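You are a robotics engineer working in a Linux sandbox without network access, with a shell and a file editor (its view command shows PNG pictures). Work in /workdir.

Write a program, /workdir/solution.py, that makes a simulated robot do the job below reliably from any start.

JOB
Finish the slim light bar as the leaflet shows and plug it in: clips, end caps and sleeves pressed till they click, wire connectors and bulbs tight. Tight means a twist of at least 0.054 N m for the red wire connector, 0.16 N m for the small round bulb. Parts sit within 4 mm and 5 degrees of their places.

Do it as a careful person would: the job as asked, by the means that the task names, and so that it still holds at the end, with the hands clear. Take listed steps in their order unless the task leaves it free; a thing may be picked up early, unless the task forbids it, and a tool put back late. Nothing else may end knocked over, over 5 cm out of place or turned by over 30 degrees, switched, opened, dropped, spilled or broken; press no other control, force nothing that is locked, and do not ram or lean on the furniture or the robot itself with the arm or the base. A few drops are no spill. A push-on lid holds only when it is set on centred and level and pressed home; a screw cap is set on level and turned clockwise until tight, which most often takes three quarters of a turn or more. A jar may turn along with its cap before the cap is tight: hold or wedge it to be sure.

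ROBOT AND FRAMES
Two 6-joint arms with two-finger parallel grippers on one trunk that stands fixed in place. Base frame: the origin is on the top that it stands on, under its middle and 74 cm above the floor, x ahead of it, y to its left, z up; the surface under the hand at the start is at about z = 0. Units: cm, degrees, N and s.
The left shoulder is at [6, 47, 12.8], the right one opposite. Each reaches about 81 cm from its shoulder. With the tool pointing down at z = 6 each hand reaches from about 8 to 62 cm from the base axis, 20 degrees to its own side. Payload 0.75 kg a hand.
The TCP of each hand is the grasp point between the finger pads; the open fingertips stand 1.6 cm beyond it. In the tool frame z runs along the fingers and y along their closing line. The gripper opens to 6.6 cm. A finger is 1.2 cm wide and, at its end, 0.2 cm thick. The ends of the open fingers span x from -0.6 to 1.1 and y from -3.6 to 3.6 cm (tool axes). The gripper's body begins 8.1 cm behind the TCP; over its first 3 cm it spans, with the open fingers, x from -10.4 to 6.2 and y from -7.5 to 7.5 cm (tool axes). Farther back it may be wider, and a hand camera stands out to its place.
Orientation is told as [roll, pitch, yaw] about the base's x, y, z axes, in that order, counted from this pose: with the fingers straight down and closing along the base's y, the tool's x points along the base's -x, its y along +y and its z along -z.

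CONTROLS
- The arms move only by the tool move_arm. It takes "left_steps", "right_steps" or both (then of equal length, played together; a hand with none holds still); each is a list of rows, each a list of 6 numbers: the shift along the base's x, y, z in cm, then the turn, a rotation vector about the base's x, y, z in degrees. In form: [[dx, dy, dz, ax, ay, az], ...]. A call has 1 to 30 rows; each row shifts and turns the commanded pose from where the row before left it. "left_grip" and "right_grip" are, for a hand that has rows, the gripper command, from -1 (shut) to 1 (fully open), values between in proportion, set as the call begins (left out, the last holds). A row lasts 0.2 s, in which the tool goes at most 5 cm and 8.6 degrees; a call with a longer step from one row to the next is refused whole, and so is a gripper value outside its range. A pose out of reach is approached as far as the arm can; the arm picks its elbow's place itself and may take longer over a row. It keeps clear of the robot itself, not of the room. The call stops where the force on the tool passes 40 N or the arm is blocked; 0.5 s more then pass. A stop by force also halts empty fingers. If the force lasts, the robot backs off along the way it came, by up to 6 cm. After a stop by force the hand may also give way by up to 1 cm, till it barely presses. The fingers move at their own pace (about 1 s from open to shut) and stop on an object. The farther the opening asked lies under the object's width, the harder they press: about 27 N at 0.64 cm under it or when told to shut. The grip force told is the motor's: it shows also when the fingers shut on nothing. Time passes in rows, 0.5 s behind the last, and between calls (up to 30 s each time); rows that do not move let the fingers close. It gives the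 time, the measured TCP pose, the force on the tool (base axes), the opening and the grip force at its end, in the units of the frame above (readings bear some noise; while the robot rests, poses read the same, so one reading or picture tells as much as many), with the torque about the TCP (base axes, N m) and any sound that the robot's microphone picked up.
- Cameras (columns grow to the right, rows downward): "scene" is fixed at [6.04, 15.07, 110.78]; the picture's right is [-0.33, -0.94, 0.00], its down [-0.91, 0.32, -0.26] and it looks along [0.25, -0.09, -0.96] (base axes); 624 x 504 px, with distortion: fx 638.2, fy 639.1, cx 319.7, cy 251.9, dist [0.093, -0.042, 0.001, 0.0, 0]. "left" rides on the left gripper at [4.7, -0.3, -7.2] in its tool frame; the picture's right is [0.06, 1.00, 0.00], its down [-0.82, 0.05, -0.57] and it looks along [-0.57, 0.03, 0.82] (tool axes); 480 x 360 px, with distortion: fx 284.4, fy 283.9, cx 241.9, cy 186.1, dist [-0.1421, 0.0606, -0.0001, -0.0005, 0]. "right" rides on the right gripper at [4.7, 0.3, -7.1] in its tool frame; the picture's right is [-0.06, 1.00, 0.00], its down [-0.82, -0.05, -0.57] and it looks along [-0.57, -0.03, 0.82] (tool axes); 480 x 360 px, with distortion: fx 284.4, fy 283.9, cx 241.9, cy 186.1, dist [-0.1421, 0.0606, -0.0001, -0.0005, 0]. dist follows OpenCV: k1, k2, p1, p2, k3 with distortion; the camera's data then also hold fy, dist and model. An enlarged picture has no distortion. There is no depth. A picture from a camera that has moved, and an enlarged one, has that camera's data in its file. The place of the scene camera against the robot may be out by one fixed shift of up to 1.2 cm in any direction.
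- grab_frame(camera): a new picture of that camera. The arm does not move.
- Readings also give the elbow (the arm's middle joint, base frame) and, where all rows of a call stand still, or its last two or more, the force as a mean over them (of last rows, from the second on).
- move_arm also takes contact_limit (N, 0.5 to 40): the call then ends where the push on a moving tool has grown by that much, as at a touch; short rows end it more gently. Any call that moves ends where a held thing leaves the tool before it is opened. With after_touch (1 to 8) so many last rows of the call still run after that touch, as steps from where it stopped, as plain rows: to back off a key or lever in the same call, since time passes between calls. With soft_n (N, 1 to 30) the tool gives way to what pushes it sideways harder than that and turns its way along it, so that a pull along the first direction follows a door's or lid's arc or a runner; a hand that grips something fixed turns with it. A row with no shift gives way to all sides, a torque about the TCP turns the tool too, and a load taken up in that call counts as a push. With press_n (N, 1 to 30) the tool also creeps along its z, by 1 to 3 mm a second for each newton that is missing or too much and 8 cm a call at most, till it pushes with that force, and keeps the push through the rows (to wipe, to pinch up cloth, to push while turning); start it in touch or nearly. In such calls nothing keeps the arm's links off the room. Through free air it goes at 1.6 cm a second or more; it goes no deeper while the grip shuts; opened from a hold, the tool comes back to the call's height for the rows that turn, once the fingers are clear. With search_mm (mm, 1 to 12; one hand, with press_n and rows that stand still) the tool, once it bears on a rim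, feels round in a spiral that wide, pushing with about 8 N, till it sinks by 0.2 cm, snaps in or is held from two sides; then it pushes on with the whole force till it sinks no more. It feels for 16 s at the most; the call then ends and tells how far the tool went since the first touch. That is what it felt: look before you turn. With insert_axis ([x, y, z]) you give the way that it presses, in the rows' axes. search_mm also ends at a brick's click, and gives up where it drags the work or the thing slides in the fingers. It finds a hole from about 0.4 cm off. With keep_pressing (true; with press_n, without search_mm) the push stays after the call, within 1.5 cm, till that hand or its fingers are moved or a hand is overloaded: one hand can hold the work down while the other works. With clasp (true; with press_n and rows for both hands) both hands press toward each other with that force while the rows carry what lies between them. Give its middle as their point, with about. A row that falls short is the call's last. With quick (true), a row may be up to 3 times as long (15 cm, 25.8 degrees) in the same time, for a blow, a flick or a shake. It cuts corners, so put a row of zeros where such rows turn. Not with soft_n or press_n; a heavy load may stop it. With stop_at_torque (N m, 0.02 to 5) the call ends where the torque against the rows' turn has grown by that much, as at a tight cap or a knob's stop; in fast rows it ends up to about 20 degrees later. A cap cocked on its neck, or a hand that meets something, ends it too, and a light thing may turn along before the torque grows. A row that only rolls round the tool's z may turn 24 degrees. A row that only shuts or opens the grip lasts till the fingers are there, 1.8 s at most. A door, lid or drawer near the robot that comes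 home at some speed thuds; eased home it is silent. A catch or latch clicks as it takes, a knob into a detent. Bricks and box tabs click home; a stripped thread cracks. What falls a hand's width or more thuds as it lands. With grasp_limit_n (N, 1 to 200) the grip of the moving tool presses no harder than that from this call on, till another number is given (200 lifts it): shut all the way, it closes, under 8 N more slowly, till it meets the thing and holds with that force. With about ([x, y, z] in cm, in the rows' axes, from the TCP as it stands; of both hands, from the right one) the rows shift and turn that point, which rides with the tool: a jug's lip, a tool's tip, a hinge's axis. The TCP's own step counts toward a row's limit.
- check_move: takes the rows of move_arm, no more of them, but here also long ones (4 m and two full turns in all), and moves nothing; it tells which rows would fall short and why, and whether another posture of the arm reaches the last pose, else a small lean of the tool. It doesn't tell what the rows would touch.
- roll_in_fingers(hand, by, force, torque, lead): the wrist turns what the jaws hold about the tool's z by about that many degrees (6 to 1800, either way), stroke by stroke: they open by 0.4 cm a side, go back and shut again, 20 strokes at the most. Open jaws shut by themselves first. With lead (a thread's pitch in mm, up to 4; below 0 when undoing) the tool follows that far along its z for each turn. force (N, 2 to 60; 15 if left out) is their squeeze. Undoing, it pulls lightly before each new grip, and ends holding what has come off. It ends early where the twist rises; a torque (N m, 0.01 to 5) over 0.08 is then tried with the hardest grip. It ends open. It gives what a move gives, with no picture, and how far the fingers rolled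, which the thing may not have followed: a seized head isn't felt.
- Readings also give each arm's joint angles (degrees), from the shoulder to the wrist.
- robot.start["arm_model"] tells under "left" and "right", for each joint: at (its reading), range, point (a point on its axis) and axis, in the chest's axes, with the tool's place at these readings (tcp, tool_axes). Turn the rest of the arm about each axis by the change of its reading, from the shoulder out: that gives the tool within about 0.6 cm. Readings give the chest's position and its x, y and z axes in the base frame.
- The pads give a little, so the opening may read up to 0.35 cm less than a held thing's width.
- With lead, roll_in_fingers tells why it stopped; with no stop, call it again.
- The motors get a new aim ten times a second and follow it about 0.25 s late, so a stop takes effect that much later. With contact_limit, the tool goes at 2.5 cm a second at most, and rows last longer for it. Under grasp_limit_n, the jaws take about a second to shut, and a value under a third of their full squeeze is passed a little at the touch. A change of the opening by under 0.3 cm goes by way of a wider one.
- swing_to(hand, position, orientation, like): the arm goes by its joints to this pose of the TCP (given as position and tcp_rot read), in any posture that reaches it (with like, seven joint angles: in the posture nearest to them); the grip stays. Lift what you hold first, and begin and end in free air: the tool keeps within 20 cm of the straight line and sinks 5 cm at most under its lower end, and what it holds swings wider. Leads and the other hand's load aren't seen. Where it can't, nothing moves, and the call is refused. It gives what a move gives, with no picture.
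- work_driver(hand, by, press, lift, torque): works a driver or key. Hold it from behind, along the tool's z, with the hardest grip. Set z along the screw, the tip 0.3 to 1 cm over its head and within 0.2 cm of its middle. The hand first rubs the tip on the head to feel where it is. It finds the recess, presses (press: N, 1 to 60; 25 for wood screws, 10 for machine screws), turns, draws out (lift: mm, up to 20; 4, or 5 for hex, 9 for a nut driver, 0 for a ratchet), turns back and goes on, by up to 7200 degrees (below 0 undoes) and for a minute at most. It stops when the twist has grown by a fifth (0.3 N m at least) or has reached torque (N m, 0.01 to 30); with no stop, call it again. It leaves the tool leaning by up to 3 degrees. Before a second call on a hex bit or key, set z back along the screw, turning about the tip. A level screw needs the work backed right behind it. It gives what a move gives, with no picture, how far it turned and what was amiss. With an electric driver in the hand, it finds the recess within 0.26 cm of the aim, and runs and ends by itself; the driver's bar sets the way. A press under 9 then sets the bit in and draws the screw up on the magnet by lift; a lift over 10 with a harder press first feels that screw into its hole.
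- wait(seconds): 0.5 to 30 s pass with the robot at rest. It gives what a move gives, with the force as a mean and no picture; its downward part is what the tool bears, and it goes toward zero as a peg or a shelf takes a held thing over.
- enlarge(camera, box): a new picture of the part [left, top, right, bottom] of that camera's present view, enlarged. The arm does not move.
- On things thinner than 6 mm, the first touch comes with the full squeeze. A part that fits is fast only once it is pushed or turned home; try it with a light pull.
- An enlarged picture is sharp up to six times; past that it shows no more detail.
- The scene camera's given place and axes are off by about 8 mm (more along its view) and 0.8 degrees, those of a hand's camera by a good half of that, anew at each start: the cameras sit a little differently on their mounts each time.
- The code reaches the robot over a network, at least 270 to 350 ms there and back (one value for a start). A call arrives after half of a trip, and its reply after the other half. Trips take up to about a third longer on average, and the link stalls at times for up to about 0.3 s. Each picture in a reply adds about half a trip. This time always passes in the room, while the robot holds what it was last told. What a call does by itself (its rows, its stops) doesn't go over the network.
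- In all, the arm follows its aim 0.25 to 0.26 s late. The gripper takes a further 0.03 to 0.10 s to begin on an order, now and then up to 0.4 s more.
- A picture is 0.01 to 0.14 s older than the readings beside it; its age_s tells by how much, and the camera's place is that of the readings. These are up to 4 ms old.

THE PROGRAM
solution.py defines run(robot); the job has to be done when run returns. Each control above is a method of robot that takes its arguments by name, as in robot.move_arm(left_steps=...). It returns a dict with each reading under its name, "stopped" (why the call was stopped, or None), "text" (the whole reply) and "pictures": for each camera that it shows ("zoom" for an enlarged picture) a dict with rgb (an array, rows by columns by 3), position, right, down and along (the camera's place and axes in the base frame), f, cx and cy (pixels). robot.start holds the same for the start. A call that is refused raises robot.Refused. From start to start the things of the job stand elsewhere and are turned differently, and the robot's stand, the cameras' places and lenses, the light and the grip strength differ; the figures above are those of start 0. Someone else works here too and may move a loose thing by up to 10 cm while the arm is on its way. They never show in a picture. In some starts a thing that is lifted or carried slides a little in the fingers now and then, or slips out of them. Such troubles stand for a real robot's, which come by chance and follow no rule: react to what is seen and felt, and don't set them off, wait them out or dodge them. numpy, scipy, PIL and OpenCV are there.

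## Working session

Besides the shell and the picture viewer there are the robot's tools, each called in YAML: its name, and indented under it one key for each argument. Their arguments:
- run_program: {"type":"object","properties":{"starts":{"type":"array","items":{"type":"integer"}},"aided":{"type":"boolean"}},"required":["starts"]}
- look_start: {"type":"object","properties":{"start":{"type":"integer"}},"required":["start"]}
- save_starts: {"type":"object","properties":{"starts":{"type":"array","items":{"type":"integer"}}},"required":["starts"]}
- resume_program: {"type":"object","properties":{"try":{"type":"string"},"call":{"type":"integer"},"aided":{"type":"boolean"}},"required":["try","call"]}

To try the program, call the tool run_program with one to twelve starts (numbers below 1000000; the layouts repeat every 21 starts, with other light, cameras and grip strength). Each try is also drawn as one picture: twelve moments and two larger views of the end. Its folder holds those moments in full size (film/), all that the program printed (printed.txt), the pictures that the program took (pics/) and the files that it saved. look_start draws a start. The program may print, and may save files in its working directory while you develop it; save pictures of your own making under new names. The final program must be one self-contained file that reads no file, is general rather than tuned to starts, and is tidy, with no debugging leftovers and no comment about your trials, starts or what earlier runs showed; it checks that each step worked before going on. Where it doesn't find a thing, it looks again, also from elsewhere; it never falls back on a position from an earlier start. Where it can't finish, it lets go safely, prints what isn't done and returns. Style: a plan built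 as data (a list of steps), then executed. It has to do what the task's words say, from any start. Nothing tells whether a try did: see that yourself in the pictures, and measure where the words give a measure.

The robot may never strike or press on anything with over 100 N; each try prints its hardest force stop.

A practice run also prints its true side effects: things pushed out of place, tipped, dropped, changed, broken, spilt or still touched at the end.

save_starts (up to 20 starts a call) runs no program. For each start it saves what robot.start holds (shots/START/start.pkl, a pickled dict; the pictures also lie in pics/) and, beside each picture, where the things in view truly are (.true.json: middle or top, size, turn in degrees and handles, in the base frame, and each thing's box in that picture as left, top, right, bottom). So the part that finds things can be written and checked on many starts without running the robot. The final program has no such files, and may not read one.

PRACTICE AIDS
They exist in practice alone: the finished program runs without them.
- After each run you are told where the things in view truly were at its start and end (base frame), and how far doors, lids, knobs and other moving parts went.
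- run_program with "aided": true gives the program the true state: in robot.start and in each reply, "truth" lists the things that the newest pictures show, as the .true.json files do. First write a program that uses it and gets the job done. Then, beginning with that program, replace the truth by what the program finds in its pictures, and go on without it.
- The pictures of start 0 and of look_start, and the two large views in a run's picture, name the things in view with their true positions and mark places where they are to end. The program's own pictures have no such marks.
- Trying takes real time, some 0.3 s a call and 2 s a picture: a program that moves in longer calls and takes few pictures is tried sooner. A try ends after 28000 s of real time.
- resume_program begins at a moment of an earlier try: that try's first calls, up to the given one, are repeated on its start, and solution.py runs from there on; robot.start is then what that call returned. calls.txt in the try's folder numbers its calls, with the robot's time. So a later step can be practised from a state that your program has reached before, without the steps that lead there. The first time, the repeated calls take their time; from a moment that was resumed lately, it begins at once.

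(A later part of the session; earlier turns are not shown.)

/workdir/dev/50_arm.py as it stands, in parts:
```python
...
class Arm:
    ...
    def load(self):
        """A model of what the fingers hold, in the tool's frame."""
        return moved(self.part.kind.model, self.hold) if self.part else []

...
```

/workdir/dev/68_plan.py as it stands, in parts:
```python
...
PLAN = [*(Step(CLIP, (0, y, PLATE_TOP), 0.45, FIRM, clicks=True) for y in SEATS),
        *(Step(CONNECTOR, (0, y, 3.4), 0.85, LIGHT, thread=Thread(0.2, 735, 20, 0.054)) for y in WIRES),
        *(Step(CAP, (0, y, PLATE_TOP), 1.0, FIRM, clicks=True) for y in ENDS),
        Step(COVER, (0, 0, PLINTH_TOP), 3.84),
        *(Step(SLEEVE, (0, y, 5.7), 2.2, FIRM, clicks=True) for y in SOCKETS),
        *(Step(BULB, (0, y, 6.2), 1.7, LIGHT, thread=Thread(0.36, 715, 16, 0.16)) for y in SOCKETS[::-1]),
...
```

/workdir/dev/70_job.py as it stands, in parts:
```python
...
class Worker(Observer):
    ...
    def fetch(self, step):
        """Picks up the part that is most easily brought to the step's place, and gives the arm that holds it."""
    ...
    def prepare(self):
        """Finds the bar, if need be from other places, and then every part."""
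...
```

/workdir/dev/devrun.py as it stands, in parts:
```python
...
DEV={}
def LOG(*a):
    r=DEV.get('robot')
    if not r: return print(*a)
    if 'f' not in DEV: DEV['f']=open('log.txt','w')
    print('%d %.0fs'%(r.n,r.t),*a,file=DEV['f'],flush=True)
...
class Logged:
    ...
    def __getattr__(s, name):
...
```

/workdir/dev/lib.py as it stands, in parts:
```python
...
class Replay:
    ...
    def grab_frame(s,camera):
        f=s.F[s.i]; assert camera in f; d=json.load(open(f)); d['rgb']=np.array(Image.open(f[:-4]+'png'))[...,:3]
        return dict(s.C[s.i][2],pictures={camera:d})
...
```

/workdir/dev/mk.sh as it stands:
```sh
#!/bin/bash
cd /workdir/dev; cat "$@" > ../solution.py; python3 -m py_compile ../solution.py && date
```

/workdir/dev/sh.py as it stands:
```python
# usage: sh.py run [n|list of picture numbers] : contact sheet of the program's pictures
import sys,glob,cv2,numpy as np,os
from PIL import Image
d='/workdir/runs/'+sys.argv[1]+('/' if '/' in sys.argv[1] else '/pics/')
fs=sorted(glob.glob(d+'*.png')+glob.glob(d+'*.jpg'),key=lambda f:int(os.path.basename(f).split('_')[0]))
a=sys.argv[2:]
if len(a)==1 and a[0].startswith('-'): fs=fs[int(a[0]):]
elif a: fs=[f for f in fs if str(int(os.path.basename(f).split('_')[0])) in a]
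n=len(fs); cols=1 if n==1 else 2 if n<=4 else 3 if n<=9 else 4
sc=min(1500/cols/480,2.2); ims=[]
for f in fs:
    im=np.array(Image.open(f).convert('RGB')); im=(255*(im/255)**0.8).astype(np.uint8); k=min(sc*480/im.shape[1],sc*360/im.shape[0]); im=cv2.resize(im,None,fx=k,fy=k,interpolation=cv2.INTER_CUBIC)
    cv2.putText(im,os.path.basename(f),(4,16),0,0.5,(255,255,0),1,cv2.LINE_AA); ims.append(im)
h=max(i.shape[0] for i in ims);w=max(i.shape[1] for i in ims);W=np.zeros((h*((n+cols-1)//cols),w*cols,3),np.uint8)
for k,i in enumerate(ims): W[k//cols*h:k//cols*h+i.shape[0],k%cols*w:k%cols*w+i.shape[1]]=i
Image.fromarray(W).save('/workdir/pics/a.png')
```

View /workdir/pics/b.png

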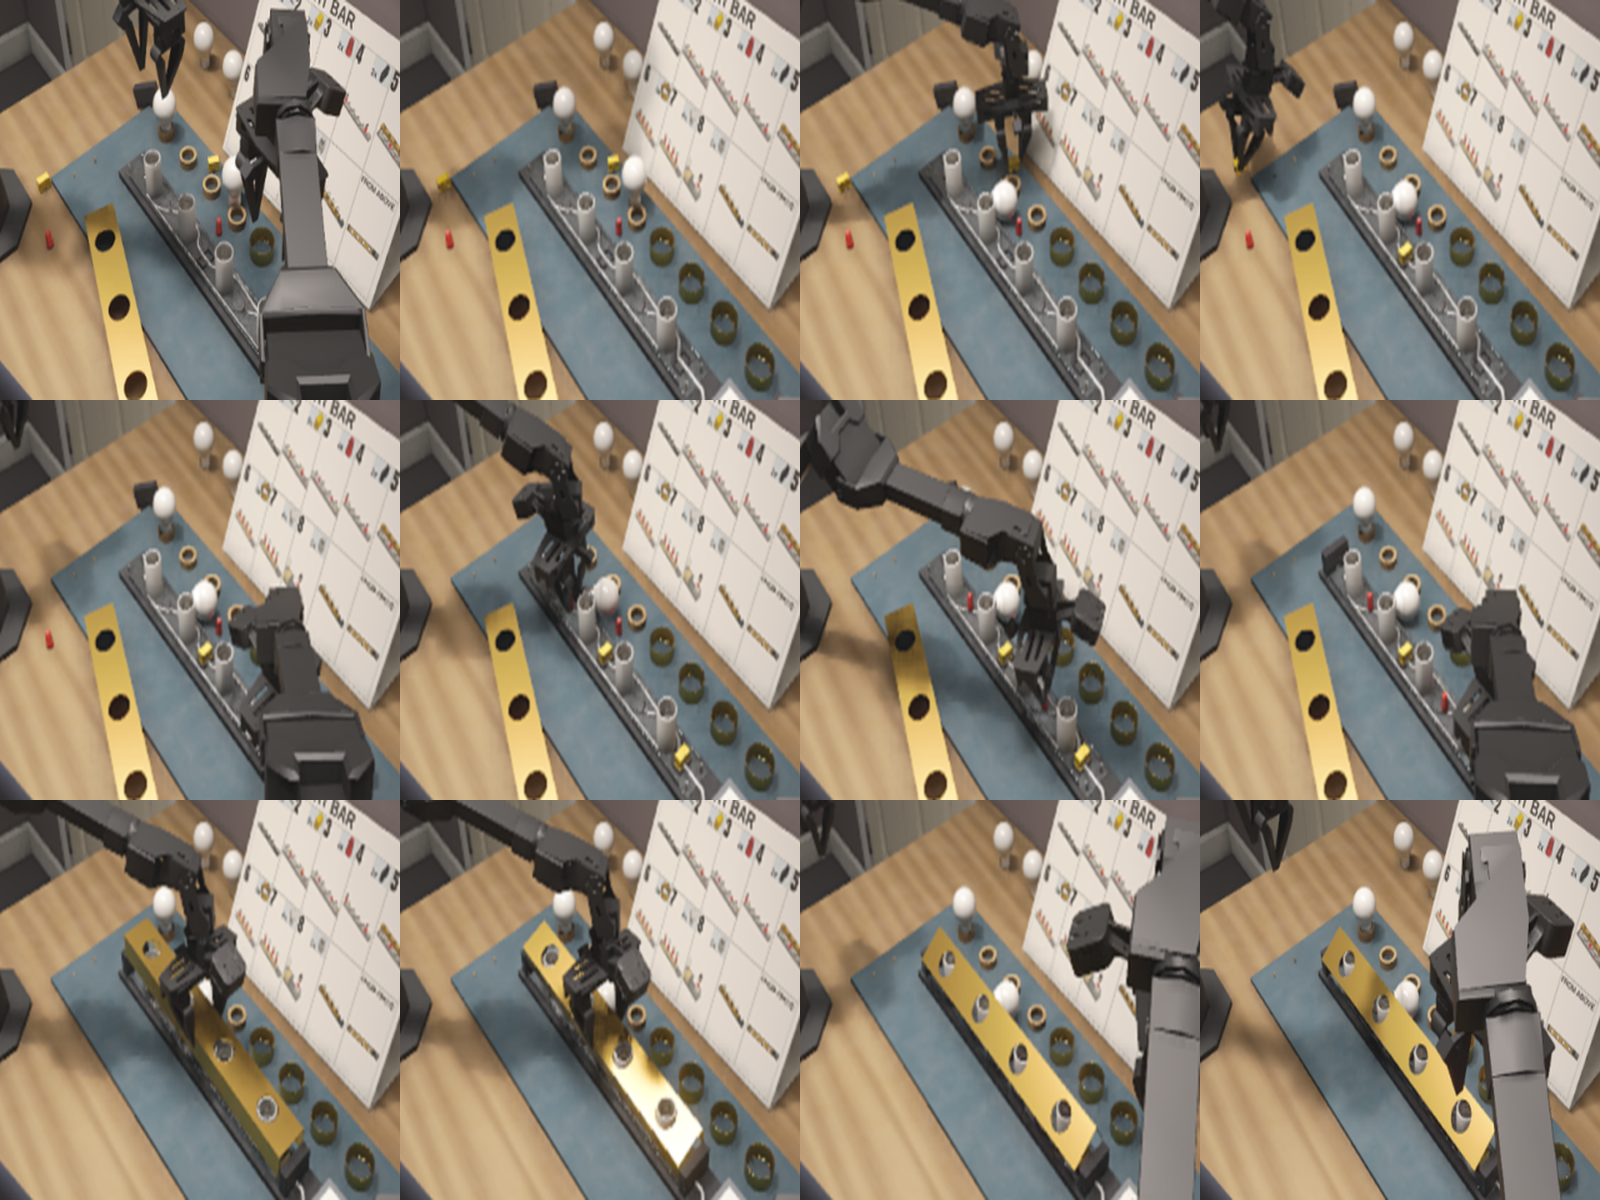

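View /workdir/pics/a.png

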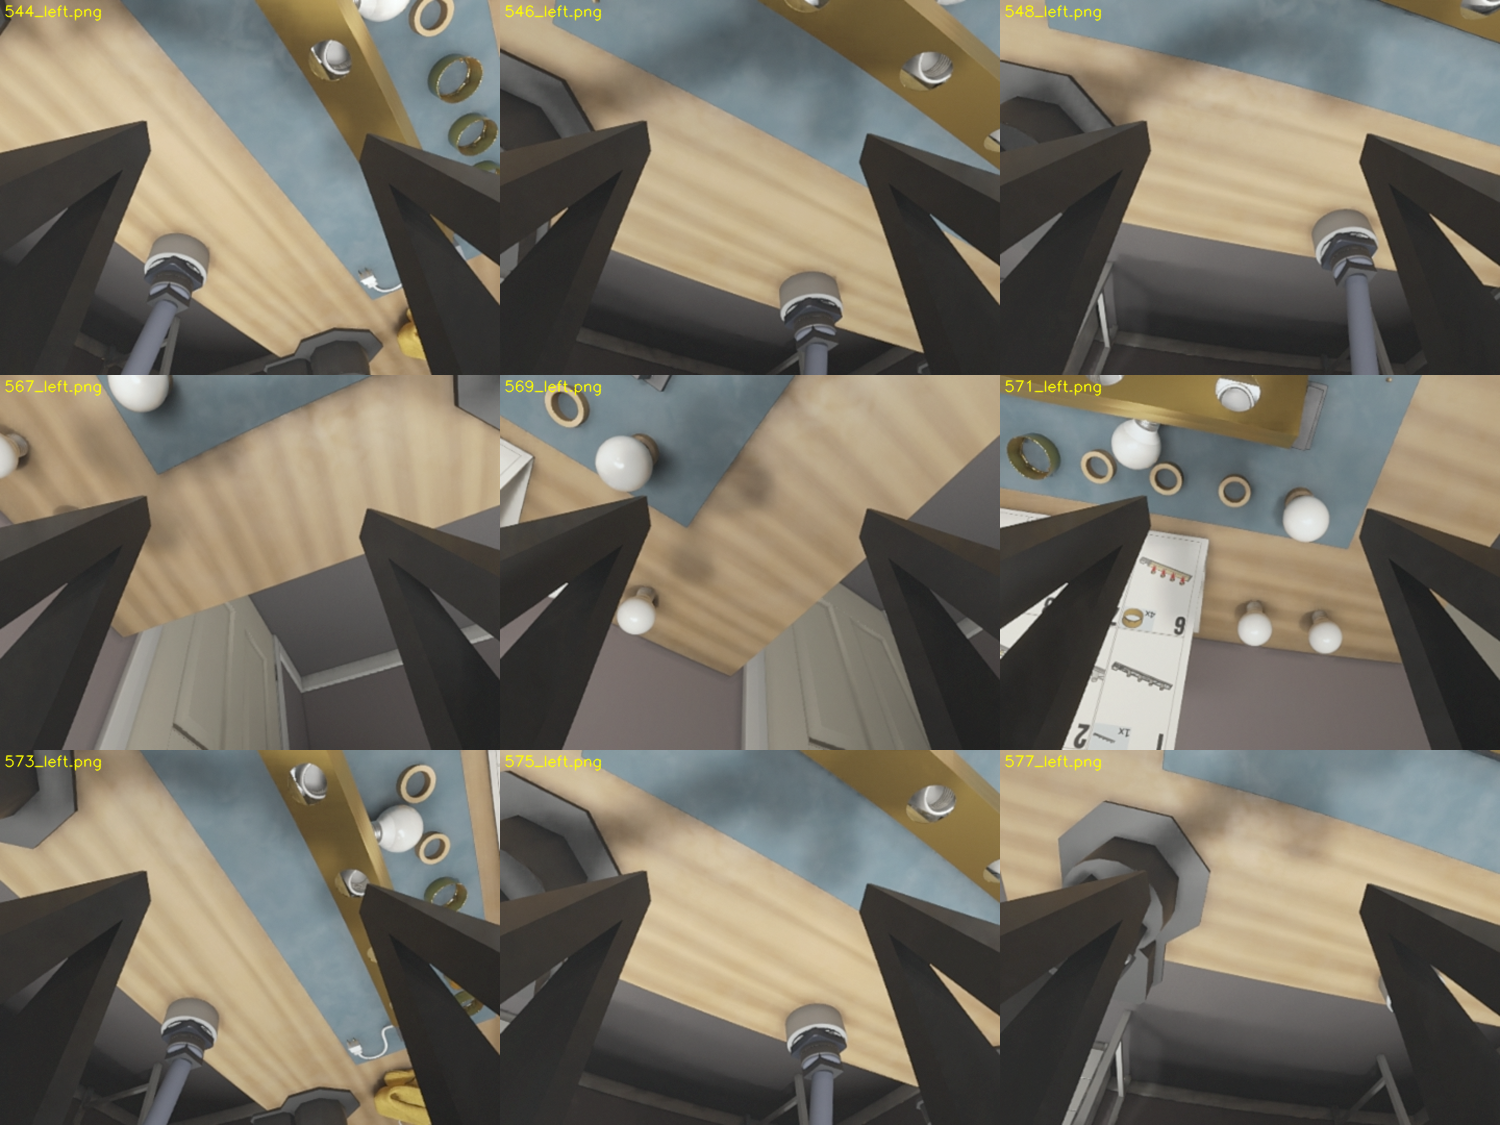

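```bash
cd /workdir/dev; python3 sh.py 057_start20 28 40 43 49 53 55; sed -n 28,45p ../runs/057_start20/calls.txt; cat 65_grasp.py; cat lib.py; cat t12.py
```

```text
28 103.4 s move_arm
29 108.1 s move_arm
30 108.4 s grab_frame
31 111.6 s move_arm
32 112.0 s grab_frame
33 114.9 s move_arm
34 117.2 s move_arm
35 118.5 s move_arm
36 120.5 s move_arm
37 120.9 s grab_frame
38 128.8 s move_arm
39 132.2 s move_arm
40 132.5 s grab_frame
41 135.2 s move_arm
42 135.6 s grab_frame
43 138.1 s move_arm
44 138.4 s grab_frame
45 141.3 s move_arm


# ---------------------------------------------------------------- choosing grasps and ways

def backed(tool, distance):
    return tool @ pose((0, 0, -distance))


def within_reach(arm, tool, bend=30):
    """The pose, drawn toward the shoulder as far as the arm needs to reach it with its elbow bent."""
    inward = unit((carry(arm.calibration.base(), arm.linkage.shoulder) - tool[:3, 3]) * (1, 1, 0))
    for _ in range(60):
        if arm.joints(tool)[2] > bend:
            break
        tool = shifted(tool, 0.5 * inward)
    return tool


@dataclass(eq=False)
class Grasp:
    frame: np.ndarray  # the tool's pose in the part's frame
    width: float
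    cost: float = 0

    @property
    def opening(self):
        return round(min(self.width + 1.2, Arm.OPEN), 1)


@lru_cache
def grasps(kind):
    """All ways to hold a part, the best first: leaning about the closing line, and less deep near the table."""
    found = []
    for rank, (way, touch, width, depth) in enumerate(kind.grips):
        for lean, back in product(range(-150, 151, 5), np.linspace(0, 1.35 - depth, 4)):
            frame = pose(touch, turn(way) @ turn_y(lean) @ DOWN) @ pose((-PAD_X, 0, -depth - back))
            found.append(Grasp(frame, width, 0.5 * rank + abs(lean) / 8 + 3 * back))
    return sorted(found, key=lambda grasp: grasp.cost)


def spins(kind, frame):
    """The poses of a part that look like this one."""
    return [frame @ pose(rotation=turn_z(yaw)) for yaw in range(0, 360, 360 // (kind.turns or 24))]


def effort(arm, relief, tool, gap, rise, spare=1.0):
    """How awkward a pose is for the hand, which must also be able to rise from it; inf if it won't do.

    A plan keeps more to spare than a move, since a part never lies in the fingers quite as planned.
    """
    tilt, roll = angle_between(tool[:3, 2], -Z), abs(math.degrees(math.asin(tool[2, 1])))
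    if tilt > 70 - 5 * spare or roll > 30:
        return math.inf
    cost = (tilt / 40) ** 2 + (roll / 10) ** 2
    for weight, height in ((0.3, rise), (1, 0)):
        q = arm.joints(shifted(tool, height * Z))
        if not arm.linkage.allows(q, 1.5 + 1.5 * spare):
            return math.inf
        cost += weight * ((max(55 - q[2], 0) / 12) ** 2 + abs(q[5]) / 300 + max(q[2] - 150, 0) / 10)
    room = arm.linkage.clearance(q)
    if room < 0.1 + 0.2 * spare:
        return math.inf
    cost += 4 * max(2 - room, 0)
    cost += 8 * sum(length(step_to(tool, bad) / (3, 3, 3, 25, 25, 25)) < 1 for bad in arm.shunned)
    points = carry(tool, hand_points(gap))
    cost += 6 * (relief.headroom(carry(tool, SIGHT), 0.3) < 0)
    for margin, penalty in ((1.2, 0), (0.6, 0.5), (0.3, 2), (0, 8)):
        if relief.headroom(points, margin) > 0.15 * spare - 0.05:
            return cost + penalty
    return math.inf


class Stop:
    """Poses that will all do for a part, with room for the hand to rise from them."""

    def __init__(self, relief, frames, rise=3):
        self.relief, self.frames, self.rise = relief, frames, rise
        self.known = {}

    def easiest(self, arm, grasp):
        """The pose that the hand holds most easily: (effort, pose)."""
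        if (arm, grasp) not in self.known:
            efforts = [effort(arm, self.relief, frame @ grasp.frame, grasp.opening, self.rise) for frame in self.frames]
            self.known[arm, grasp] = min(efforts), self.frames[np.argmin(efforts)]
        return self.known[arm, grasp]


@dataclass
class Carry:
    """One arm takes a part from one pose to another, and the carry after it takes it on from there."""
    cost: float  # of the whole way on
    arm: Arm = None
    grasp: Grasp = None
    start: np.ndarray = None
    end: np.ndarray = None
    after: "Carry" = None


def best_carry(arms, kind, start, onward, limit=60):
    """The cheapest way from a stop by one of the others, each given with the carry that leads on from it."""
    best = Carry(limit)
    for grasp, arm, (stop, after) in product(grasps(kind), arms, onward):
        cost = grasp.cost + (after.cost + 4 if after else 0)
        if cost < best.cost:
            taking, first = start.easiest(arm, grasp)
            if cost + taking < best.cost:
                giving, last = stop.easiest(arm, grasp)
                if cost + taking + giving < best.cost:
                    best = Carry(cost + taking + giving, arm, grasp, first, last, after)
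    return best


def eased(start, end, linkage):
    """Joint readings from one posture to another, gathering and losing speed gently."""
    distance = length(linkage.tool(end)[:3, 3] - linkage.tool(start)[:3, 3])
    count = int(max(np.abs(end - start).max() / 5.2, distance / 3)) + 2
    return [start + (end - start) * (0.5 - 0.5 * math.cos(math.pi * k / count)) for k in range(1, count + 1)]


def way_to(arm, relief, goal):
    """Joint readings that take the hand to the goal, rising as far as the things between need."""
    start, points, best = arm.tool, arm.points(), (math.inf, None)

    def lack(path, margin, room):
        return max([0] + [room - relief.headroom(carry(arm.calibration.tool(q), points), margin) for q in path])
    low = min(start[2, 3], goal[2, 3])
    for height in [-math.inf, *np.arange(low + 2, low + 24, 2)]:
        a, b = (end if height <= end[2, 3] else within_reach(arm, shifted(end, (height - end[2, 3]) * Z))
                for end in (start, goal))
        middle = eased(arm.joints(a), arm.joints(b), arm.linkage)
        ends = [arm.line(a, 2.5) if a is not start else [], arm.line(goal, 2.5, b) if b is not goal else []]
        want = (lack(middle, 2, 1.5) + lack(ends[0][1:], 0.3, -0.5) + lack(ends[1], 0.3, -0.5)
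                + max(0, *(0.2 - arm.linkage.clearance(q) for q in middle)))
        if want < best[0] - 0.05:
            best = want, ends[0] + middle + ends[1]
        if not want:
            break
    return best[1]
exec(open('dv.py').read())
def calls(run):
    f=open(f'../runs/{run}/calls.pkl','rb'); out=[]
    while True:
        try: out.append(pickle.load(f))
        except EOFError: return out
def series(run,side):
    C=calls(run); st=C[0][2]; L=Linkage(st['arm_model'][side],np.array(st['chest position']))
    D=np.eye(4); sh=np.zeros(3); R=np.eye(3); out=[]
    for i,(n,kw,r) in enumerate(C[1:],1):
        if n!='move_arm': continue
        rows=kw.get(side+'_steps')
        if not rows: continue
        if r['stopped']: break
        hist=[]
        for row in rows:
            sh=sh+row[:3]; R=turn(row[3:])@R; hist.append((sh.copy(),R.copy()))
        q=L.joints(read_pose(r,side))
        F=np.array(r.get(side+'_mean force',r[side+'_force'])); T=np.array(r[side+'_ft_torque'])
        J=L.slopes(q); tau=np.degrees(F@J[:3])/100+T@J[3:]
        out.append(dict(i=i,q=q,tau=tau,hist=hist,F=F,kw=kw,r=r))
    return L,read_pose(st,side),out
def picfiles(run):
    fs=sorted([f for f in glob.glob(f'../runs/{run}/pics/*.json') if not f.endswith('true.json') and int(os.path.basename(f).split('_')[0])>0],key=lambda f:int(os.path.basename(f).split('_')[0]))
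    C=calls(run); g=[i for i,c in enumerate(C) if c[0]=='grab_frame']; fs=fs[len(fs)-len(g):]
    return C,dict(zip(g,fs))
class Replay:
    def __init__(s,run): s.C,s.F=picfiles(run); s.i=0
    def grab_frame(s,camera):
        f=s.F[s.i]; assert camera in f; d=json.load(open(f)); d['rgb']=np.array(Image.open(f[:-4]+'png'))[...,:3]
        return dict(s.C[s.i][2],pictures={camera:d})
    def goto(s,w,i):
        s.i=i; arm=w.arms[s.C[i][1]['camera']=='right']; arm.robot=s
        j=max(k for k in range(i) if s.C[k][0]=='move_arm' and arm.side+'_steps' in s.C[k][1]); arm.take(s.C[j][2]); return arm
    def truth(s,name): return [t for t in s.C[s.i][2].get('truth',[]) if name in t['name']]
    def origin(s): return np.array([t for t in s.C[0][2]['truth'] if 'plug' in t['name']][0]['centre'][:2]+[0])+(12.2,31.4,0)
exec(open('ds.py').read())
NAME={'cap':'end cap'}
def world(s):
    P,T=dataset(s); o=pickle.load(open(f'ds{s}.pkl','rb'))['origin']
    for p in P: p.camera=p.cam
    S=[p for p in P if p.tag=='survey']
    for side in('left','right'):
        t=surface_tints([p for p in S if p.side==side])
        for p in P:
            if p.side==side: p.tints=t
    return P,S,T,Table(pose(-o),[(6,47,12.8),(6,-47,12.8)])
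if __name__=='__main__':
  for s in map(int,sys.argv[1:]):
    P,S,T,W=world(s); t0=time.time(); W.find_leaflet(S); W.find_clutter(S); out=[f'{s}: leaf {time.time()-t0:.1f}s']
    for k in KINDS:
        t0=time.time(); W.find(k,S); tt=[t for t in T if NAME.get(t['kind'],t['kind'])==k.name]; o=[]
        for p in W.last:
            t=min(tt,key=lambda t:length(t['c']-p.middle)); d=length(t['c']-carry(p.frame,(0,0,t['size'][2]/2))); tl=angle_between(p.frame[:3,2],Z)
            o.append('%.2f'%p.trust+('' if d<0.25 and abs(tl-t['tilt'])<5 else '(d%.1f T%.0f/%d)'%(d,tl,t['tilt']) if d<2 else '(X %.0f,%.0f)'%tuple(p.middle[:2])))
        out.append(f'{k.name[-4:]} '+' '.join(o)+' [%.0fs]'%(time.time()-t0))
    print(' | '.join(out),flush=True); out=[]
    for p in P if os.environ.get('CLOSE') else []:
        if p.kind and p.kind!='cover':
            k=[k for k in KINDS if k.name==NAME.get(p.kind,p.kind)][0]; me=min([q for q in W.parts if q.kind is k],key=lambda q:length(q.middle-p.c))
            FT=[F for ss,t,F in pickle.load(open(f'fit_{p.kind}.pkl','rb'))[0] if ss==s and t['centre']==p.tag['centre']][0]
            if k is PLUG: FT=FT@pose((0,0,-1.6))
            for pics in ([p],[p]+S):
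                r=W.identify(k,pics,W.model([me])[1:],(*me.middle[:2],0)); d=r.middle-carry(FT,k.middle); a=angle_between(r.frame[:3,2],FT[:3,2])
                rival=max([q.trust for q in W.last_all if angle_between(q.frame[:3,2],r.frame[:3,2])>40]+[0])/max(r.trust,0.01)
                if length(d)>0.12 or a>3 or rival>0.85 or r.trust<0.5: out.append('%s%d T%d tr%.2f d%s a%.0f riv%.2f'%(k.name[-4:],len(pics),p.tag['tilt'],r.trust,d,a,rival))
    print('     ','; '.join(out),flush=True)
```

View /workdir/pics/a.png

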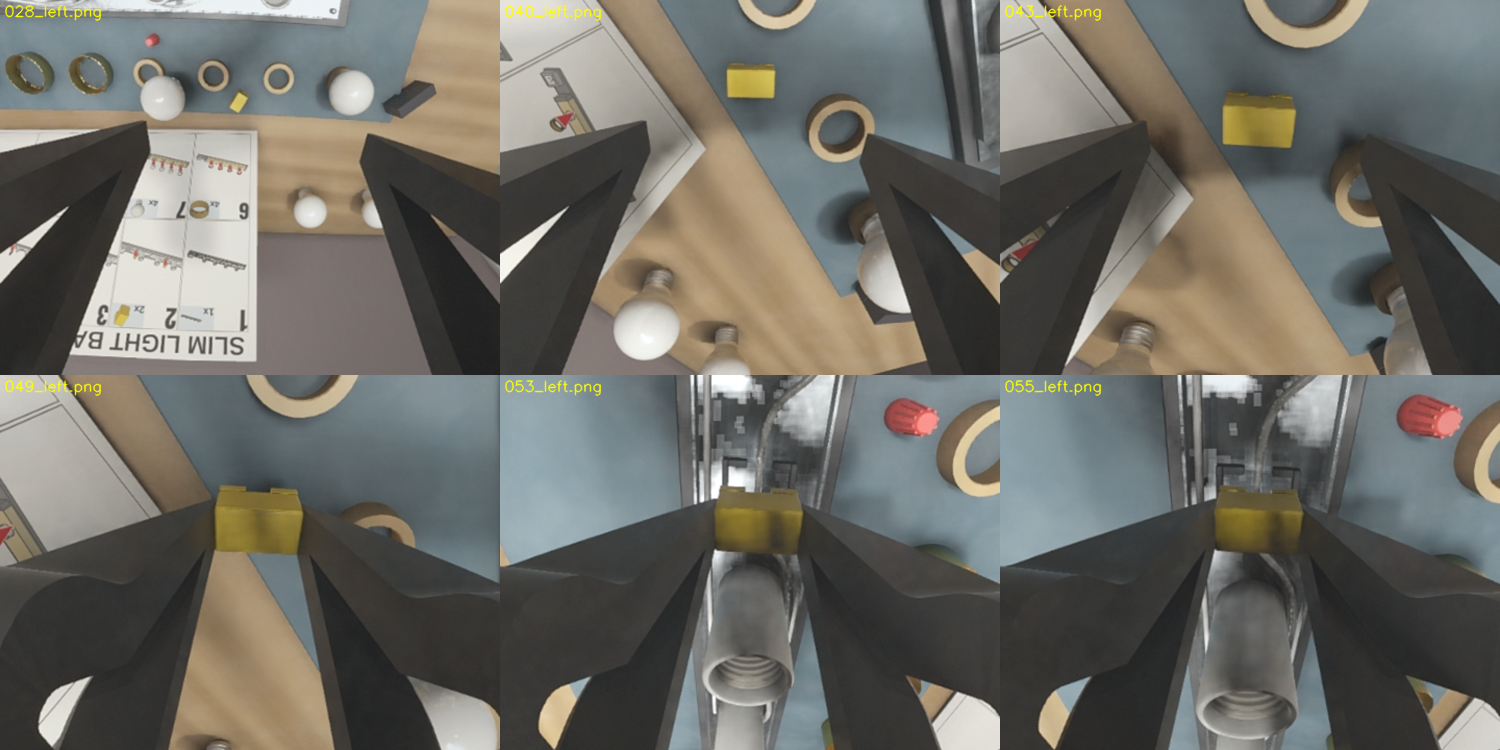

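```bash
cd /workdir/runs/057_start20; for n in 036 040 043 049; do python3 -c "
import json,numpy as np
d=json.load(open('pics/${n}_left.json')); print($((10#$n)),{k:np.round(d[k],2).tolist() for k in ('position','right','down','along')})"; done; cat /workdir/dev/50_arm.py | sed -n 1,400p
```

```text
36 {'position': [36.68, 24.22, 41.22], 'right': [0.06, -1.0, 0.0], 'down': [-0.82, -0.05, 0.58], 'along': [-0.57, -0.04, -0.82]}
40 {'position': [47.04, 18.58, 18.61], 'right': [-0.89, 0.46, 0.03], 'down': [0.39, 0.73, 0.56], 'along': [0.24, 0.5, -0.83]}
43 {'position': [47.32, 18.44, 12.85], 'right': [-0.9, 0.43, 0.02], 'down': [0.36, 0.74, 0.56], 'along': [0.23, 0.51, -0.83]}
49 {'position': [47.28, 18.46, 13.92], 'right': [-0.9, 0.43, 0.01], 'down': [0.36, 0.75, 0.56], 'along': [0.23, 0.51, -0.83]}


# ---------------------------------------------------------------- an arm: kinematics, calibration, moves

class Trouble(Exception):
    """A step did not go as planned."""


class Linkage:
    """Joints: swivel, shoulder, elbow, forearm roll, wrist pitch, wrist roll."""
    LOWER = np.array([-170, -95, 17, -165, 8, -168])
    UPPER = np.array([170, 67, 170, 165, 123, 168])
    CRANK = 11.31  # the upper arm's line leads the shoulder's angle by this much
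    BALLS = np.array([(0.2, 3.45, -1.8, 3.9), (0.2, -3.45, -1.8, 3.9), (0, 3.7, -7.3, 5.9), (0, -3.7, -7.3, 5.9),
                      (-8.4, 0, -11.9, 4.5), (0, 0, -15.3, 6.7)])  # the hand, as the robot keeps it clear of itself

    def __init__(self, model, chest):
        points = np.array(model["point"], float) + chest
        self.shoulder = points[1]
        self.upper, self.fore = length(points[3] - points[1]), length(points[5] - points[3])
        self.hand = length(np.add(model["tcp"], chest) - points[5])
        self.posts = np.array([(*self.shoulder[:2], 2.5, 10), (*self.shoulder[:2], 10.9, 4.2), (0, 0, 4.3, 3.1)])

    def chain(self, q):
        """Elbow, wrist and the tool's pose."""
        swivel = turn_z(q[0])
        elbow = self.shoulder + swivel @ turn_y(q[1] + self.CRANK)[:, 2] * self.upper
        forearm = swivel @ turn_y(q[1] + q[2])
        wrist = elbow + forearm[:, 2] * self.fore
        axes = forearm @ turn_z(q[3]) @ turn_y(q[4]) @ turn_z(q[5])
        return elbow, wrist, pose(wrist + axes[:, 2] * self.hand, axes)

    def tool(self, q):
        return self.chain(q)[2]

    def joints(self, tool):
        """The elbow-up posture; a pose out of reach gives the straight arm."""
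        way = tool[:3, 3] - self.hand * tool[:3, 2] - self.shoulder
        cosine = (way @ way - self.upper ** 2 - self.fore ** 2) / (2 * self.upper * self.fore)
        bend = math.acos(np.clip(cosine, -1, 1))
        lean = math.atan2(length(way[:2]), way[2]) - math.atan2(self.fore * math.sin(bend),
                                                                 self.upper + self.fore * math.cos(bend))
        m = (turn_z(heading(way)) @ turn_y(math.degrees(lean + bend))).T @ tool[:3, :3]
        return np.array([heading(way), math.degrees(lean) - self.CRANK, math.degrees(bend) + self.CRANK,
                         heading(m[:, 2]), angle_between(m[:, 2], Z), heading((-m[2, 0], m[2, 1]))])

    def slopes(self, q):
        tool = self.tool(q)
        return np.column_stack([step_to(self.tool(q + step), tool) * 1e3 for step in np.eye(6) * 1e-3])

    def allows(self, q, spare=0):
        return bool(np.all(q > self.LOWER + spare) and np.all(q < self.UPPER - spare))

    def clearance(self, q):
        """How much nearer the robot lets the hand come to the arm's foot or to the trunk."""
        ways = carry(self.tool(q), self.BALLS[:, :3])[:, None] - self.posts[:, :3]
        ways[..., 2] = ways[..., 2].clip(0)
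        return (np.linalg.norm(ways, axis=2) - self.BALLS[:, 3:] - self.posts[:, 3]).min()


def read_pose(reply, side):
    axes = Rotation.from_euler("xyz", reply[side + "_tcp_rot"], degrees=True).as_matrix() @ DOWN
    return pose(reply[side + "_position"], axes)


class Calibration:
    """Where the hand truly is in the bar's frame, learnt from pictures of the bar and the fingers.

    The unknowns are the joints' offsets, the camera's mount, the base's pose and the sag of two joints.
    """
    SPREAD = np.r_[0.6, 0.6, 0.7, 2, 2, 2, 0.45, 0.45, 0.45, 0.4, 0.4, 0.4, 2, 2, 0.2, 0.25, 0.25, 1, 0.3, 0.3]
    local = np.eye(4)  # what the last picture added to that; it holds near where that was taken

    def __init__(self, linkage, mount, base):
        self.linkage, self.told_mount, self.rough_base = linkage, mount, base
        self.x = np.zeros(len(self.SPREAD))
        self.covariance = np.diag(self.SPREAD ** 2)
        self.records = []

    def offsets(self, q, x):
        sag = np.sin(np.radians([q[1] + q[2], q[1] + q[2] + q[4]]))
        return x[:6] + (0, 0, x[18] * sag[0], 0, x[19] * sag[1], 0)

    def base(self, x=None):
        return self.local @ self.rough_base @ motion((self.x if x is None else x)[12:18])

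    def mount(self, x=None):
        return self.told_mount @ motion((self.x if x is None else x)[6:12])

    def tool(self, q, x=None):
        x = self.x if x is None else x
        return self.base(x) @ self.linkage.tool(q + self.offsets(q, x))

    def camera(self, q, x=None):
        """The camera's pose at these joint readings; with none, its pose in the tool's frame."""
        return self.mount(x) if q is None else self.tool(q, x) @ self.mount(x)

    def joints(self, tool):
        q = self.linkage.joints(inverse(self.base()) @ tool)
        return q - self.offsets(q - self.x[:6], self.x)

    def slopes(self, q):
        back = inverse(self.camera(q))
        return np.column_stack([six_of(back @ self.camera(q, self.x + step)) * 1e3
                                for step in np.eye(len(self.x)) * 1e-3])

    def doubt(self, q, floor=(0.05, 0.15)):
        """A basis for what the camera's pose may be off by, as a motion of the bar's frame."""
        slopes = self.slopes(q)
        spread = slopes @ self.covariance @ slopes.T + np.diag(np.repeat(floor, 3) ** 2)
        return adjoint(self.camera(q)) @ np.linalg.cholesky(spread)

    def learn(self, q, fit):
        """Takes in a fit that was made from the camera pose which this calibration gave."""
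        camera = inverse(fit.frame) @ self.camera(q)
        information = adjoint(camera).T @ fit.information @ adjoint(camera)
        floor = np.diag(np.repeat((0.015, 0.05), 3) ** 2)
        self.local = np.eye(4)
        spread = 2 * np.linalg.inv(information + 1e-4 * np.eye(6)) + floor
        self.records.append([q, camera, np.linalg.inv(np.linalg.cholesky(spread)), None])
        for _ in range(3):
            normal, pull = np.diag(self.SPREAD ** -2.0), -self.x / self.SPREAD ** 2
            for record in self.records:
                q, camera, scale, slopes = record
                if slopes is None or len(self.records) < 8:
                    slopes = record[3] = scale @ self.slopes(q)
                miss = scale @ six_of(inverse(self.camera(q)) @ camera)
                trust = 1 / (1 + miss @ miss / 20)
                normal, pull = normal + trust * slopes.T @ slopes, pull + trust * slopes.T @ miss
            self.covariance = np.linalg.inv(normal)
            self.x = self.x + self.covariance @ pull

    def anchor(self, q, fit):
        """Learns from a fit of the bar, and goes wholly by it from now on."""
        camera = inverse(fit.frame) @ self.camera(q)
        self.learn(q, fit)
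        self.local = camera @ inverse(self.camera(q))


class Arm:
    """Moves one arm by its joints.

    The joints are soft and rub, so each comes to rest short of its command. That is fed forward, and
    what is still missed corrects the estimate of the commanded pose, which the robot does not tell.
    """
    OPEN = 6.6
    STROKE = 150  # the wrist rolls this far to either side
    FRICTION = 0.055  # N m that it takes to roll the empty hand
    GIVE = np.array([0.3, 0.43, 0.21, 2.0, 1.2, 2.0])  # degrees that each joint yields to 1 N m
    LEARNING = np.array([0.6, 0.6, 0.6, 0.4, 0.4, 0.4])

    def __init__(self, robot, side):
        self.robot, self.side = robot, side
        self.sign = 1 if side == "left" else -1
        self.linkage = Linkage(robot.start["arm_model"][side], np.array(robot.start["chest position"]))
        self.told_mount = inverse(read_pose(robot.start, side)) @ Picture(robot.start["pictures"][side]).told
        self.calibration = None
        self.tints = None
        self.part, self.hold = None, None  # what the fingers hold, and its pose in the tool's frame
        self.clearness = 0  # how well the last picture showed that
        self.taken = None  # the tool's pose when it was gripped
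        self.shunned = []  # poses of the tool at which a grasp has failed
        self.clicked = False  # whether the last sound was that of a latch that took
        self.latches = 0  # how many were heard to take, less those heard to let go
        self.take(robot.start)
        self.find_aim()

    def take(self, reply):
        self.q = self.linkage.joints(read_pose(reply, self.side))
        self.gap = reply[self.side + "_finger_gap"]
        self.force = np.array(reply.get(self.side + "_mean force", reply[self.side + "_force"]))
        self.reply = self.listen(reply)

    def listen(self, reply):
        for sound in re.findall("snap|click|pop", str(reply.get("heard"))):
            self.clicked = sound != "pop"
            self.latches += 1 if self.clicked else -1
        return reply

    @property
    def tool(self):
        return self.calibration.tool(self.q)

    @property
    def held(self):
        return self.tool @ self.hold

    def joints(self, tool):
        return np.clip(self.calibration.joints(tool), Linkage.LOWER + 1, Linkage.UPPER - 1)

    def sag(self, q):
        """How far the joints' commands lie from their readings to bear the arm's weight."""
        angles = np.radians([q[1] + Linkage.CRANK, q[1] + q[2], q[3], q[4]])
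        (upper, fore, roll, pitch), (_, fore_up, roll_up, pitch_up) = np.sin(angles), np.cos(angles)
        return np.array([0, -1.1 * upper - 0.68 * fore, -0.34 * fore, 2 * fore * roll * pitch,
                         -fore_up * pitch - fore * roll_up * pitch_up, 0])

    def play(self, q):
        """How far friction keeps each joint behind its command."""
        return np.array([0.13, 0.76 + 0.63 * math.sin(math.radians(q[1] + Linkage.CRANK)), 0.39, 0.1, 0.17, 0.22])

    def strain(self, q, force, at=0):
        """How far the joints yield when the hand pushes with this force, so far back from the TCP."""
        slopes = self.linkage.slopes(q)
        lever = slopes[:3] + np.cross(np.radians(slopes[3:].T), -at * self.linkage.tool(q)[:3, 2]).T
        return self.GIVE * np.degrees(force @ lever) / 100

    def find_aim(self):
        """Reckons the commanded pose from the motors' load."""
        self.aim = self.linkage.tool(self.q + self.sag(self.q) + self.strain(self.q, -self.force, self.linkage.hand))

    def send(self, rows, gap=None, **options):
        if gap is not None:
            options[self.side + "_grip"] = float(np.clip(2 * gap / self.OPEN - 1, -1, 1))
        try:
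            self.take(self.robot.move_arm(**{self.side + "_steps": np.array(rows, float).tolist()}, **options))
            reason = self.reply["stopped"] or next((key for key in self.reply if "out of reach" in key), None)
        except self.robot.Refused as refusal:
            reason = f"refused: {refusal}"
        if reason:
            self.find_aim()
            raise Trouble(f"the {self.side} arm did not finish a move: {reason}")

    def command(self, aims, **options):
        """Sends these joint commands, one to a row where they lie near enough."""
        rows, pace = [], 3 if options.get("quick") else 1
        for q in aims:
            aim = self.linkage.tool(q)
            row = step_to(aim, self.aim)
            count = math.ceil(max(length(row[:3]) / 4.9, length(row[3:]) / 8.5 / pace, 1))
            rows += [row / count] * count
            self.aim = aim
        for first in range(0, len(rows), 30):
            self.send(rows[first:first + 30], **options)

    def leading(self, path, strain=0):
        """The joint commands for a path of joint readings, after one that takes up the play."""
        aims, run = [], np.zeros(6)
        for before, q in zip([self.q, *path], path):
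            run = np.where((q - before) * run >= 0, run + q - before, q - before)
            lead = self.sag(q) + np.clip((run + strain) / 0.03, -1, 1) * self.play(q)
            aims += [q + lead] if aims else [before + lead, q + lead]
        return aims

    def follow(self, path, **options):
        """Goes through these joint readings. At the end the joints are unloaded, so that they do not creep on."""
        aims, end = self.leading(path), path[-1]
        self.command(aims + aims[-1:] * 2 + [end + self.sag(end)], **options)
        short = step_to(self.linkage.tool(self.q), self.linkage.tool(end))
        if length(short[:3]) > 2.5 or length(short[3:]) > 6:
            LOG("   short", self.q - end)
            self.find_aim()
            raise Trouble("the arm did not get where it was sent")
        miss = step_to(self.linkage.tool(end + self.LEARNING * np.clip(self.q - end, -1, 1)), self.linkage.tool(end))
        self.aim = turned(shifted(self.aim, miss[:3]), miss[3:])
        LOG("   follow", step_to(self.tool, self.calibration.tool(end)) if self.calibration else "", self.force)

    def push(self, tool, force):
        """Sinks toward a pose, pushes down there with a force, and lets up."""
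        end = self.joints(tool)
        strain = self.strain(end, -force * Z)
        aims = self.leading(self.line(tool, 0.25), strain)
        pushing = aims[-1] + strain
        aims += list(np.linspace(aims[-1], pushing, 2 + int(force / 4))[1:]) + [pushing] * 2
        with suppress(Trouble):  # friction counts toward the force limit, so a firm push may end in a stop
            self.command(aims + [end + self.sag(end)])

    def roll(self, tool, end, force=0, quick=False):
        """Turns the wrist to this reading with the hand at this pose, pushing down with a force."""
        q = self.joints(tool)
        q = q + self.sag(q) + self.strain(q, -force * Z)
        angles = np.linspace(self.q[5], end, math.ceil(abs(end - self.q[5]) / (24 if quick else 8.4)) + 1)
        self.command([np.r_[q[:5], angle] for angle in angles], quick=quick)

    def twist(self):
        """The torque against a clockwise turn, with the wrist's own friction in it."""
        return -np.array(self.reply[self.side + "_ft_torque"]) @ self.linkage.tool(self.q)[:3, 2]

    def line(self, tool, step=1.5, start=None):
        """Joint readings along a straight line, from the present pose unless another is given."""
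        start = self.tool if start is None else start
        way = step_to(tool, start)
        count = math.ceil(max(length(way[:3]) / step, length(way[3:]) / 8, 1))
        return [self.joints(turned(shifted(start, way[:3] * k / count), way[3:] * k / count))
                for k in range(1, count + 1)]

    def grip(self, gap, squeeze=200):
        self.send([np.zeros(6)], gap, grasp_limit_n=squeeze)

    def look(self):
        """A picture from the hand's camera."""
        picture = Picture(self.listen(self.robot.grab_frame(camera=self.side))["pictures"][self.side])
        picture.q, picture.tints = self.q, self.tints
        if self.calibration:
            picture.camera = self.calibration.camera(self.q)
            picture.screens = moved(fingers(self.gap) + self.load(), inverse(self.calibration.mount()))
        return picture

    def load(self):
        """A model of what the fingers hold, in the tool's frame."""
        return moved(self.part.kind.model, self.hold) if self.part else []

    def points(self):
        points = hand_points(round(self.gap, 1))
        return np.vstack([points, carry(self.hold, self.part.kind.points)]) if self.part else points
```

look_start:
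  start: 20

```text
t: 0.0
left_position: [31.72, 15.82, 28.03]
left_tcp_rot: [0.5, 0.3, 0.0]
left_force: [0.8, 0.3, 0.5]
left_ft_torque: [0.03, 0.03, -0.02]
left_finger_gap: 6.61
left_grasp_force: 0.1
left_joint angles: [50.5, 10.7, 0.0, 66.2, 0.0, 103.8, 50.4]
left_elbow: [13.33, 38.23, 41.24]
right_position: [33.77, -10.7, 22.89]
right_tcp_rot: [-0.6, 0.4, 0.2]
right_force: [1.0, -0.5, 0.7]
right_ft_torque: [-0.01, 0.03, -0.01]
right_finger_gap: 6.59
right_grasp_force: 0.0
right_joint angles: [52.6, 20.8, 0.0, 61.3, 0.0, 98.7, 52.4]
right_elbow: [15.72, -34.32, 38.52]
chest position: [-0.01, -0.0, 12.79]
chest axes: [[1.0, 0.0004, 0.0], [-0.0004, 1.0, 0.0], [0.0, 0.0, 1.0]]
pictures: runs/058_start20/pics/000_scene.png, runs/058_start20/pics/000_right.png, runs/058_start20/pics/000_left.png
```

```bash
cd /workdir/dev; cat > e22.py <<'E'
class Watched(Logged):
    seen={}
    def move_arm(s,**kw):
        r=Logged.__getattr__(s,'move_arm')(**kw)
        if s.n>26:
            t=s._r.grab_frame(camera='scene').get('truth',[])
            LOG('WATCH',r.get('left_position'),r.get('left_tcp_rot'),r.get('heard'),[(x['centre'],x.get('tilt')) for x in t if 'bulb' in x['name'] and x['centre'][1]<25])
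        return r
def run(robot):
    robot=Watched(robot); DEV['t0']=time.time()
    w=Worker(robot)
    try:
        w.prepare(); w.fetch(PLAN[0])
    except (Trouble,TimeoutError) as e: print('not done',repr(e))
    LOG('END real %.0f'%(time.time()-DEV['t0']))
E
./mk.sh [0-9]*.py devrun.py e22.py
```

```text
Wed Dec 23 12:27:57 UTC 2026
```

run_program:
  starts: [20,41]
  aided: true

```text
start 20: the program ran to its end; ended at 117 s after 42 calls; force stops 0; side effects: vb clip1 is still touched; picture: runs/059_start20/film.png
truly, at the start (base frame, cm): brass cover middle [16.6, 5.9, 2.4], turned -109.0 degrees; yellow cord clip middle [19.7, 44.2, 1.0], turned -93.0 degrees; red wire connector middle [15.3, 33.2, 1.2], turned 118.0 degrees; black end cap middle [47.0, 45.1, 2.5], turned -144.0 degrees; yellow cord clip middle [49.0, 22.3, 1.9], turned 60.0 degrees; red wire connector middle [41.7, 11.6, 2.1], turned -158.0 degrees; black end cap middle [53.2, -32.3, 2.3], turned 42.0 degrees; brass sleeve middle [45.8, 3.1, 2.0], turned -90.0 degrees; small round bulb middle [45.8, 35.6, 4.9], turned -90.0 degrees; brass sleeve middle [45.8, -5.2, 2.0], turned -90.0 degrees; small round bulb middle [64.5, 44.9, 4.0], turned 83.0 degrees; brass sleeve middle [45.8, -13.5, 2.0], turned -90.0 degrees; small round bulb middle [64.8, 33.9, 4.0], turned -52.0 degrees; brass sleeve middle [45.8, -21.8, 2.0], turned -90.0 degrees; small round bulb middle [47.5, 13.4, 4.9], turned 57.0 degrees; light bar plug middle [23.6, -22.9, 1.7], turned 180.0 degrees
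truly, at the end (base frame, cm): brass cover middle [16.6, 5.9, 2.4], turned -109.0 degrees; yellow cord clip middle [19.7, 44.2, 1.0], turned -93.0 degrees; red wire connector middle [15.3, 33.2, 1.2], turned 118.0 degrees; black end cap middle [47.0, 45.1, 2.5], turned -144.0 degrees; yellow cord clip middle [49.1, 22.2, 5.0], turned 60.0 degrees; red wire connector middle [41.7, 11.6, 2.1], turned -158.0 degrees; black end cap middle [53.2, -32.3, 2.3], turned 42.0 degrees; brass sleeve middle [45.8, 3.1, 2.0], turned -90.0 degrees; small round bulb middle [45.8, 35.6, 4.9], turned -90.0 degrees; brass sleeve middle [45.8, -5.2, 2.0], turned -90.0 degrees; small round bulb middle [64.5, 44.9, 4.0], turned 83.0 degrees; brass sleeve middle [45.8, -13.5, 2.0], turned -90.0 degrees; small round bulb middle [64.8, 33.9, 4.0], turned -52.0 degrees; brass sleeve middle [45.8, -21.8, 2.0], turned -90.0 degrees; small round bulb middle [47.5, 13.4, 4.9], turned 57.0 degrees; light bar plug middle [23.6, -22.9, 1.7], turned 180.0 degrees

start 41: the program ran to its end; ended at 118 s after 42 calls; force stops 0; side effects: vb clip1 is still touched; picture: runs/059_start41/film.png
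truly, at the start (base frame, cm): brass cover middle [16.6, 5.9, 2.4], turned -109.0 degrees; yellow cord clip middle [19.7, 44.2, 1.0], turned -93.0 degrees; red wire connector middle [15.3, 33.2, 1.2], turned 118.0 degrees; black end cap middle [47.0, 45.1, 2.5], turned -144.0 degrees; yellow cord clip middle [49.0, 22.3, 1.9], turned 60.0 degrees; red wire connector middle [41.7, 11.6, 2.1], turned -158.0 degrees; black end cap middle [53.2, -32.4, 2.3], turned 42.0 degrees; brass sleeve middle [45.8, 3.1, 2.0], turned -90.0 degrees; small round bulb middle [45.8, 35.6, 4.9], turned -90.0 degrees; brass sleeve middle [45.8, -5.2, 2.0], turned -90.0 degrees; small round bulb middle [64.5, 44.9, 4.0], turned 83.0 degrees; brass sleeve middle [45.8, -13.5, 2.0], turned -90.0 degrees; small round bulb middle [64.8, 33.8, 4.0], turned -52.0 degrees; brass sleeve middle [45.8, -21.8, 2.0], turned -90.0 degrees; small round bulb middle [47.5, 13.4, 4.9], turned 57.0 degrees; light bar cord middle [29.2, -24.4, 1.6]
truly, at the end (base frame, cm): brass cover middle [16.6, 5.9, 2.4], turned -109.0 degrees; yellow cord clip middle [19.7, 44.2, 1.0], turned -93.0 degrees; red wire connector middle [15.3, 33.2, 1.2], turned 118.0 degrees; black end cap middle [47.0, 45.1, 2.5], turned -144.0 degrees; yellow cord clip middle [49.0, 22.3, 4.9], turned 60.0 degrees; red wire connector middle [41.7, 11.6, 2.1], turned -158.0 degrees; black end cap middle [53.2, -32.4, 2.3], turned 42.0 degrees; brass sleeve middle [45.8, 3.1, 2.0], turned -90.0 degrees; small round bulb middle [45.8, 35.6, 4.9], turned -90.0 degrees; brass sleeve middle [45.8, -5.2, 2.0], turned -90.0 degrees; small round bulb middle [64.5, 44.9, 4.0], turned 83.0 degrees; small round bulb middle [64.8, 33.8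, 4.0], turned -52.0 degrees; small round bulb middle [47.5, 13.4, 4.9], turned 57.0 degrees; light bar plug middle [23.6, -22.9, 1.7], turned 180.0 degrees; light bar kit board middle [36.3, 6.5, 1.2], turned -90.0 degrees; light bar leaflet middle [63.9, 4.3, 13.3], turned -89.0 degrees
```

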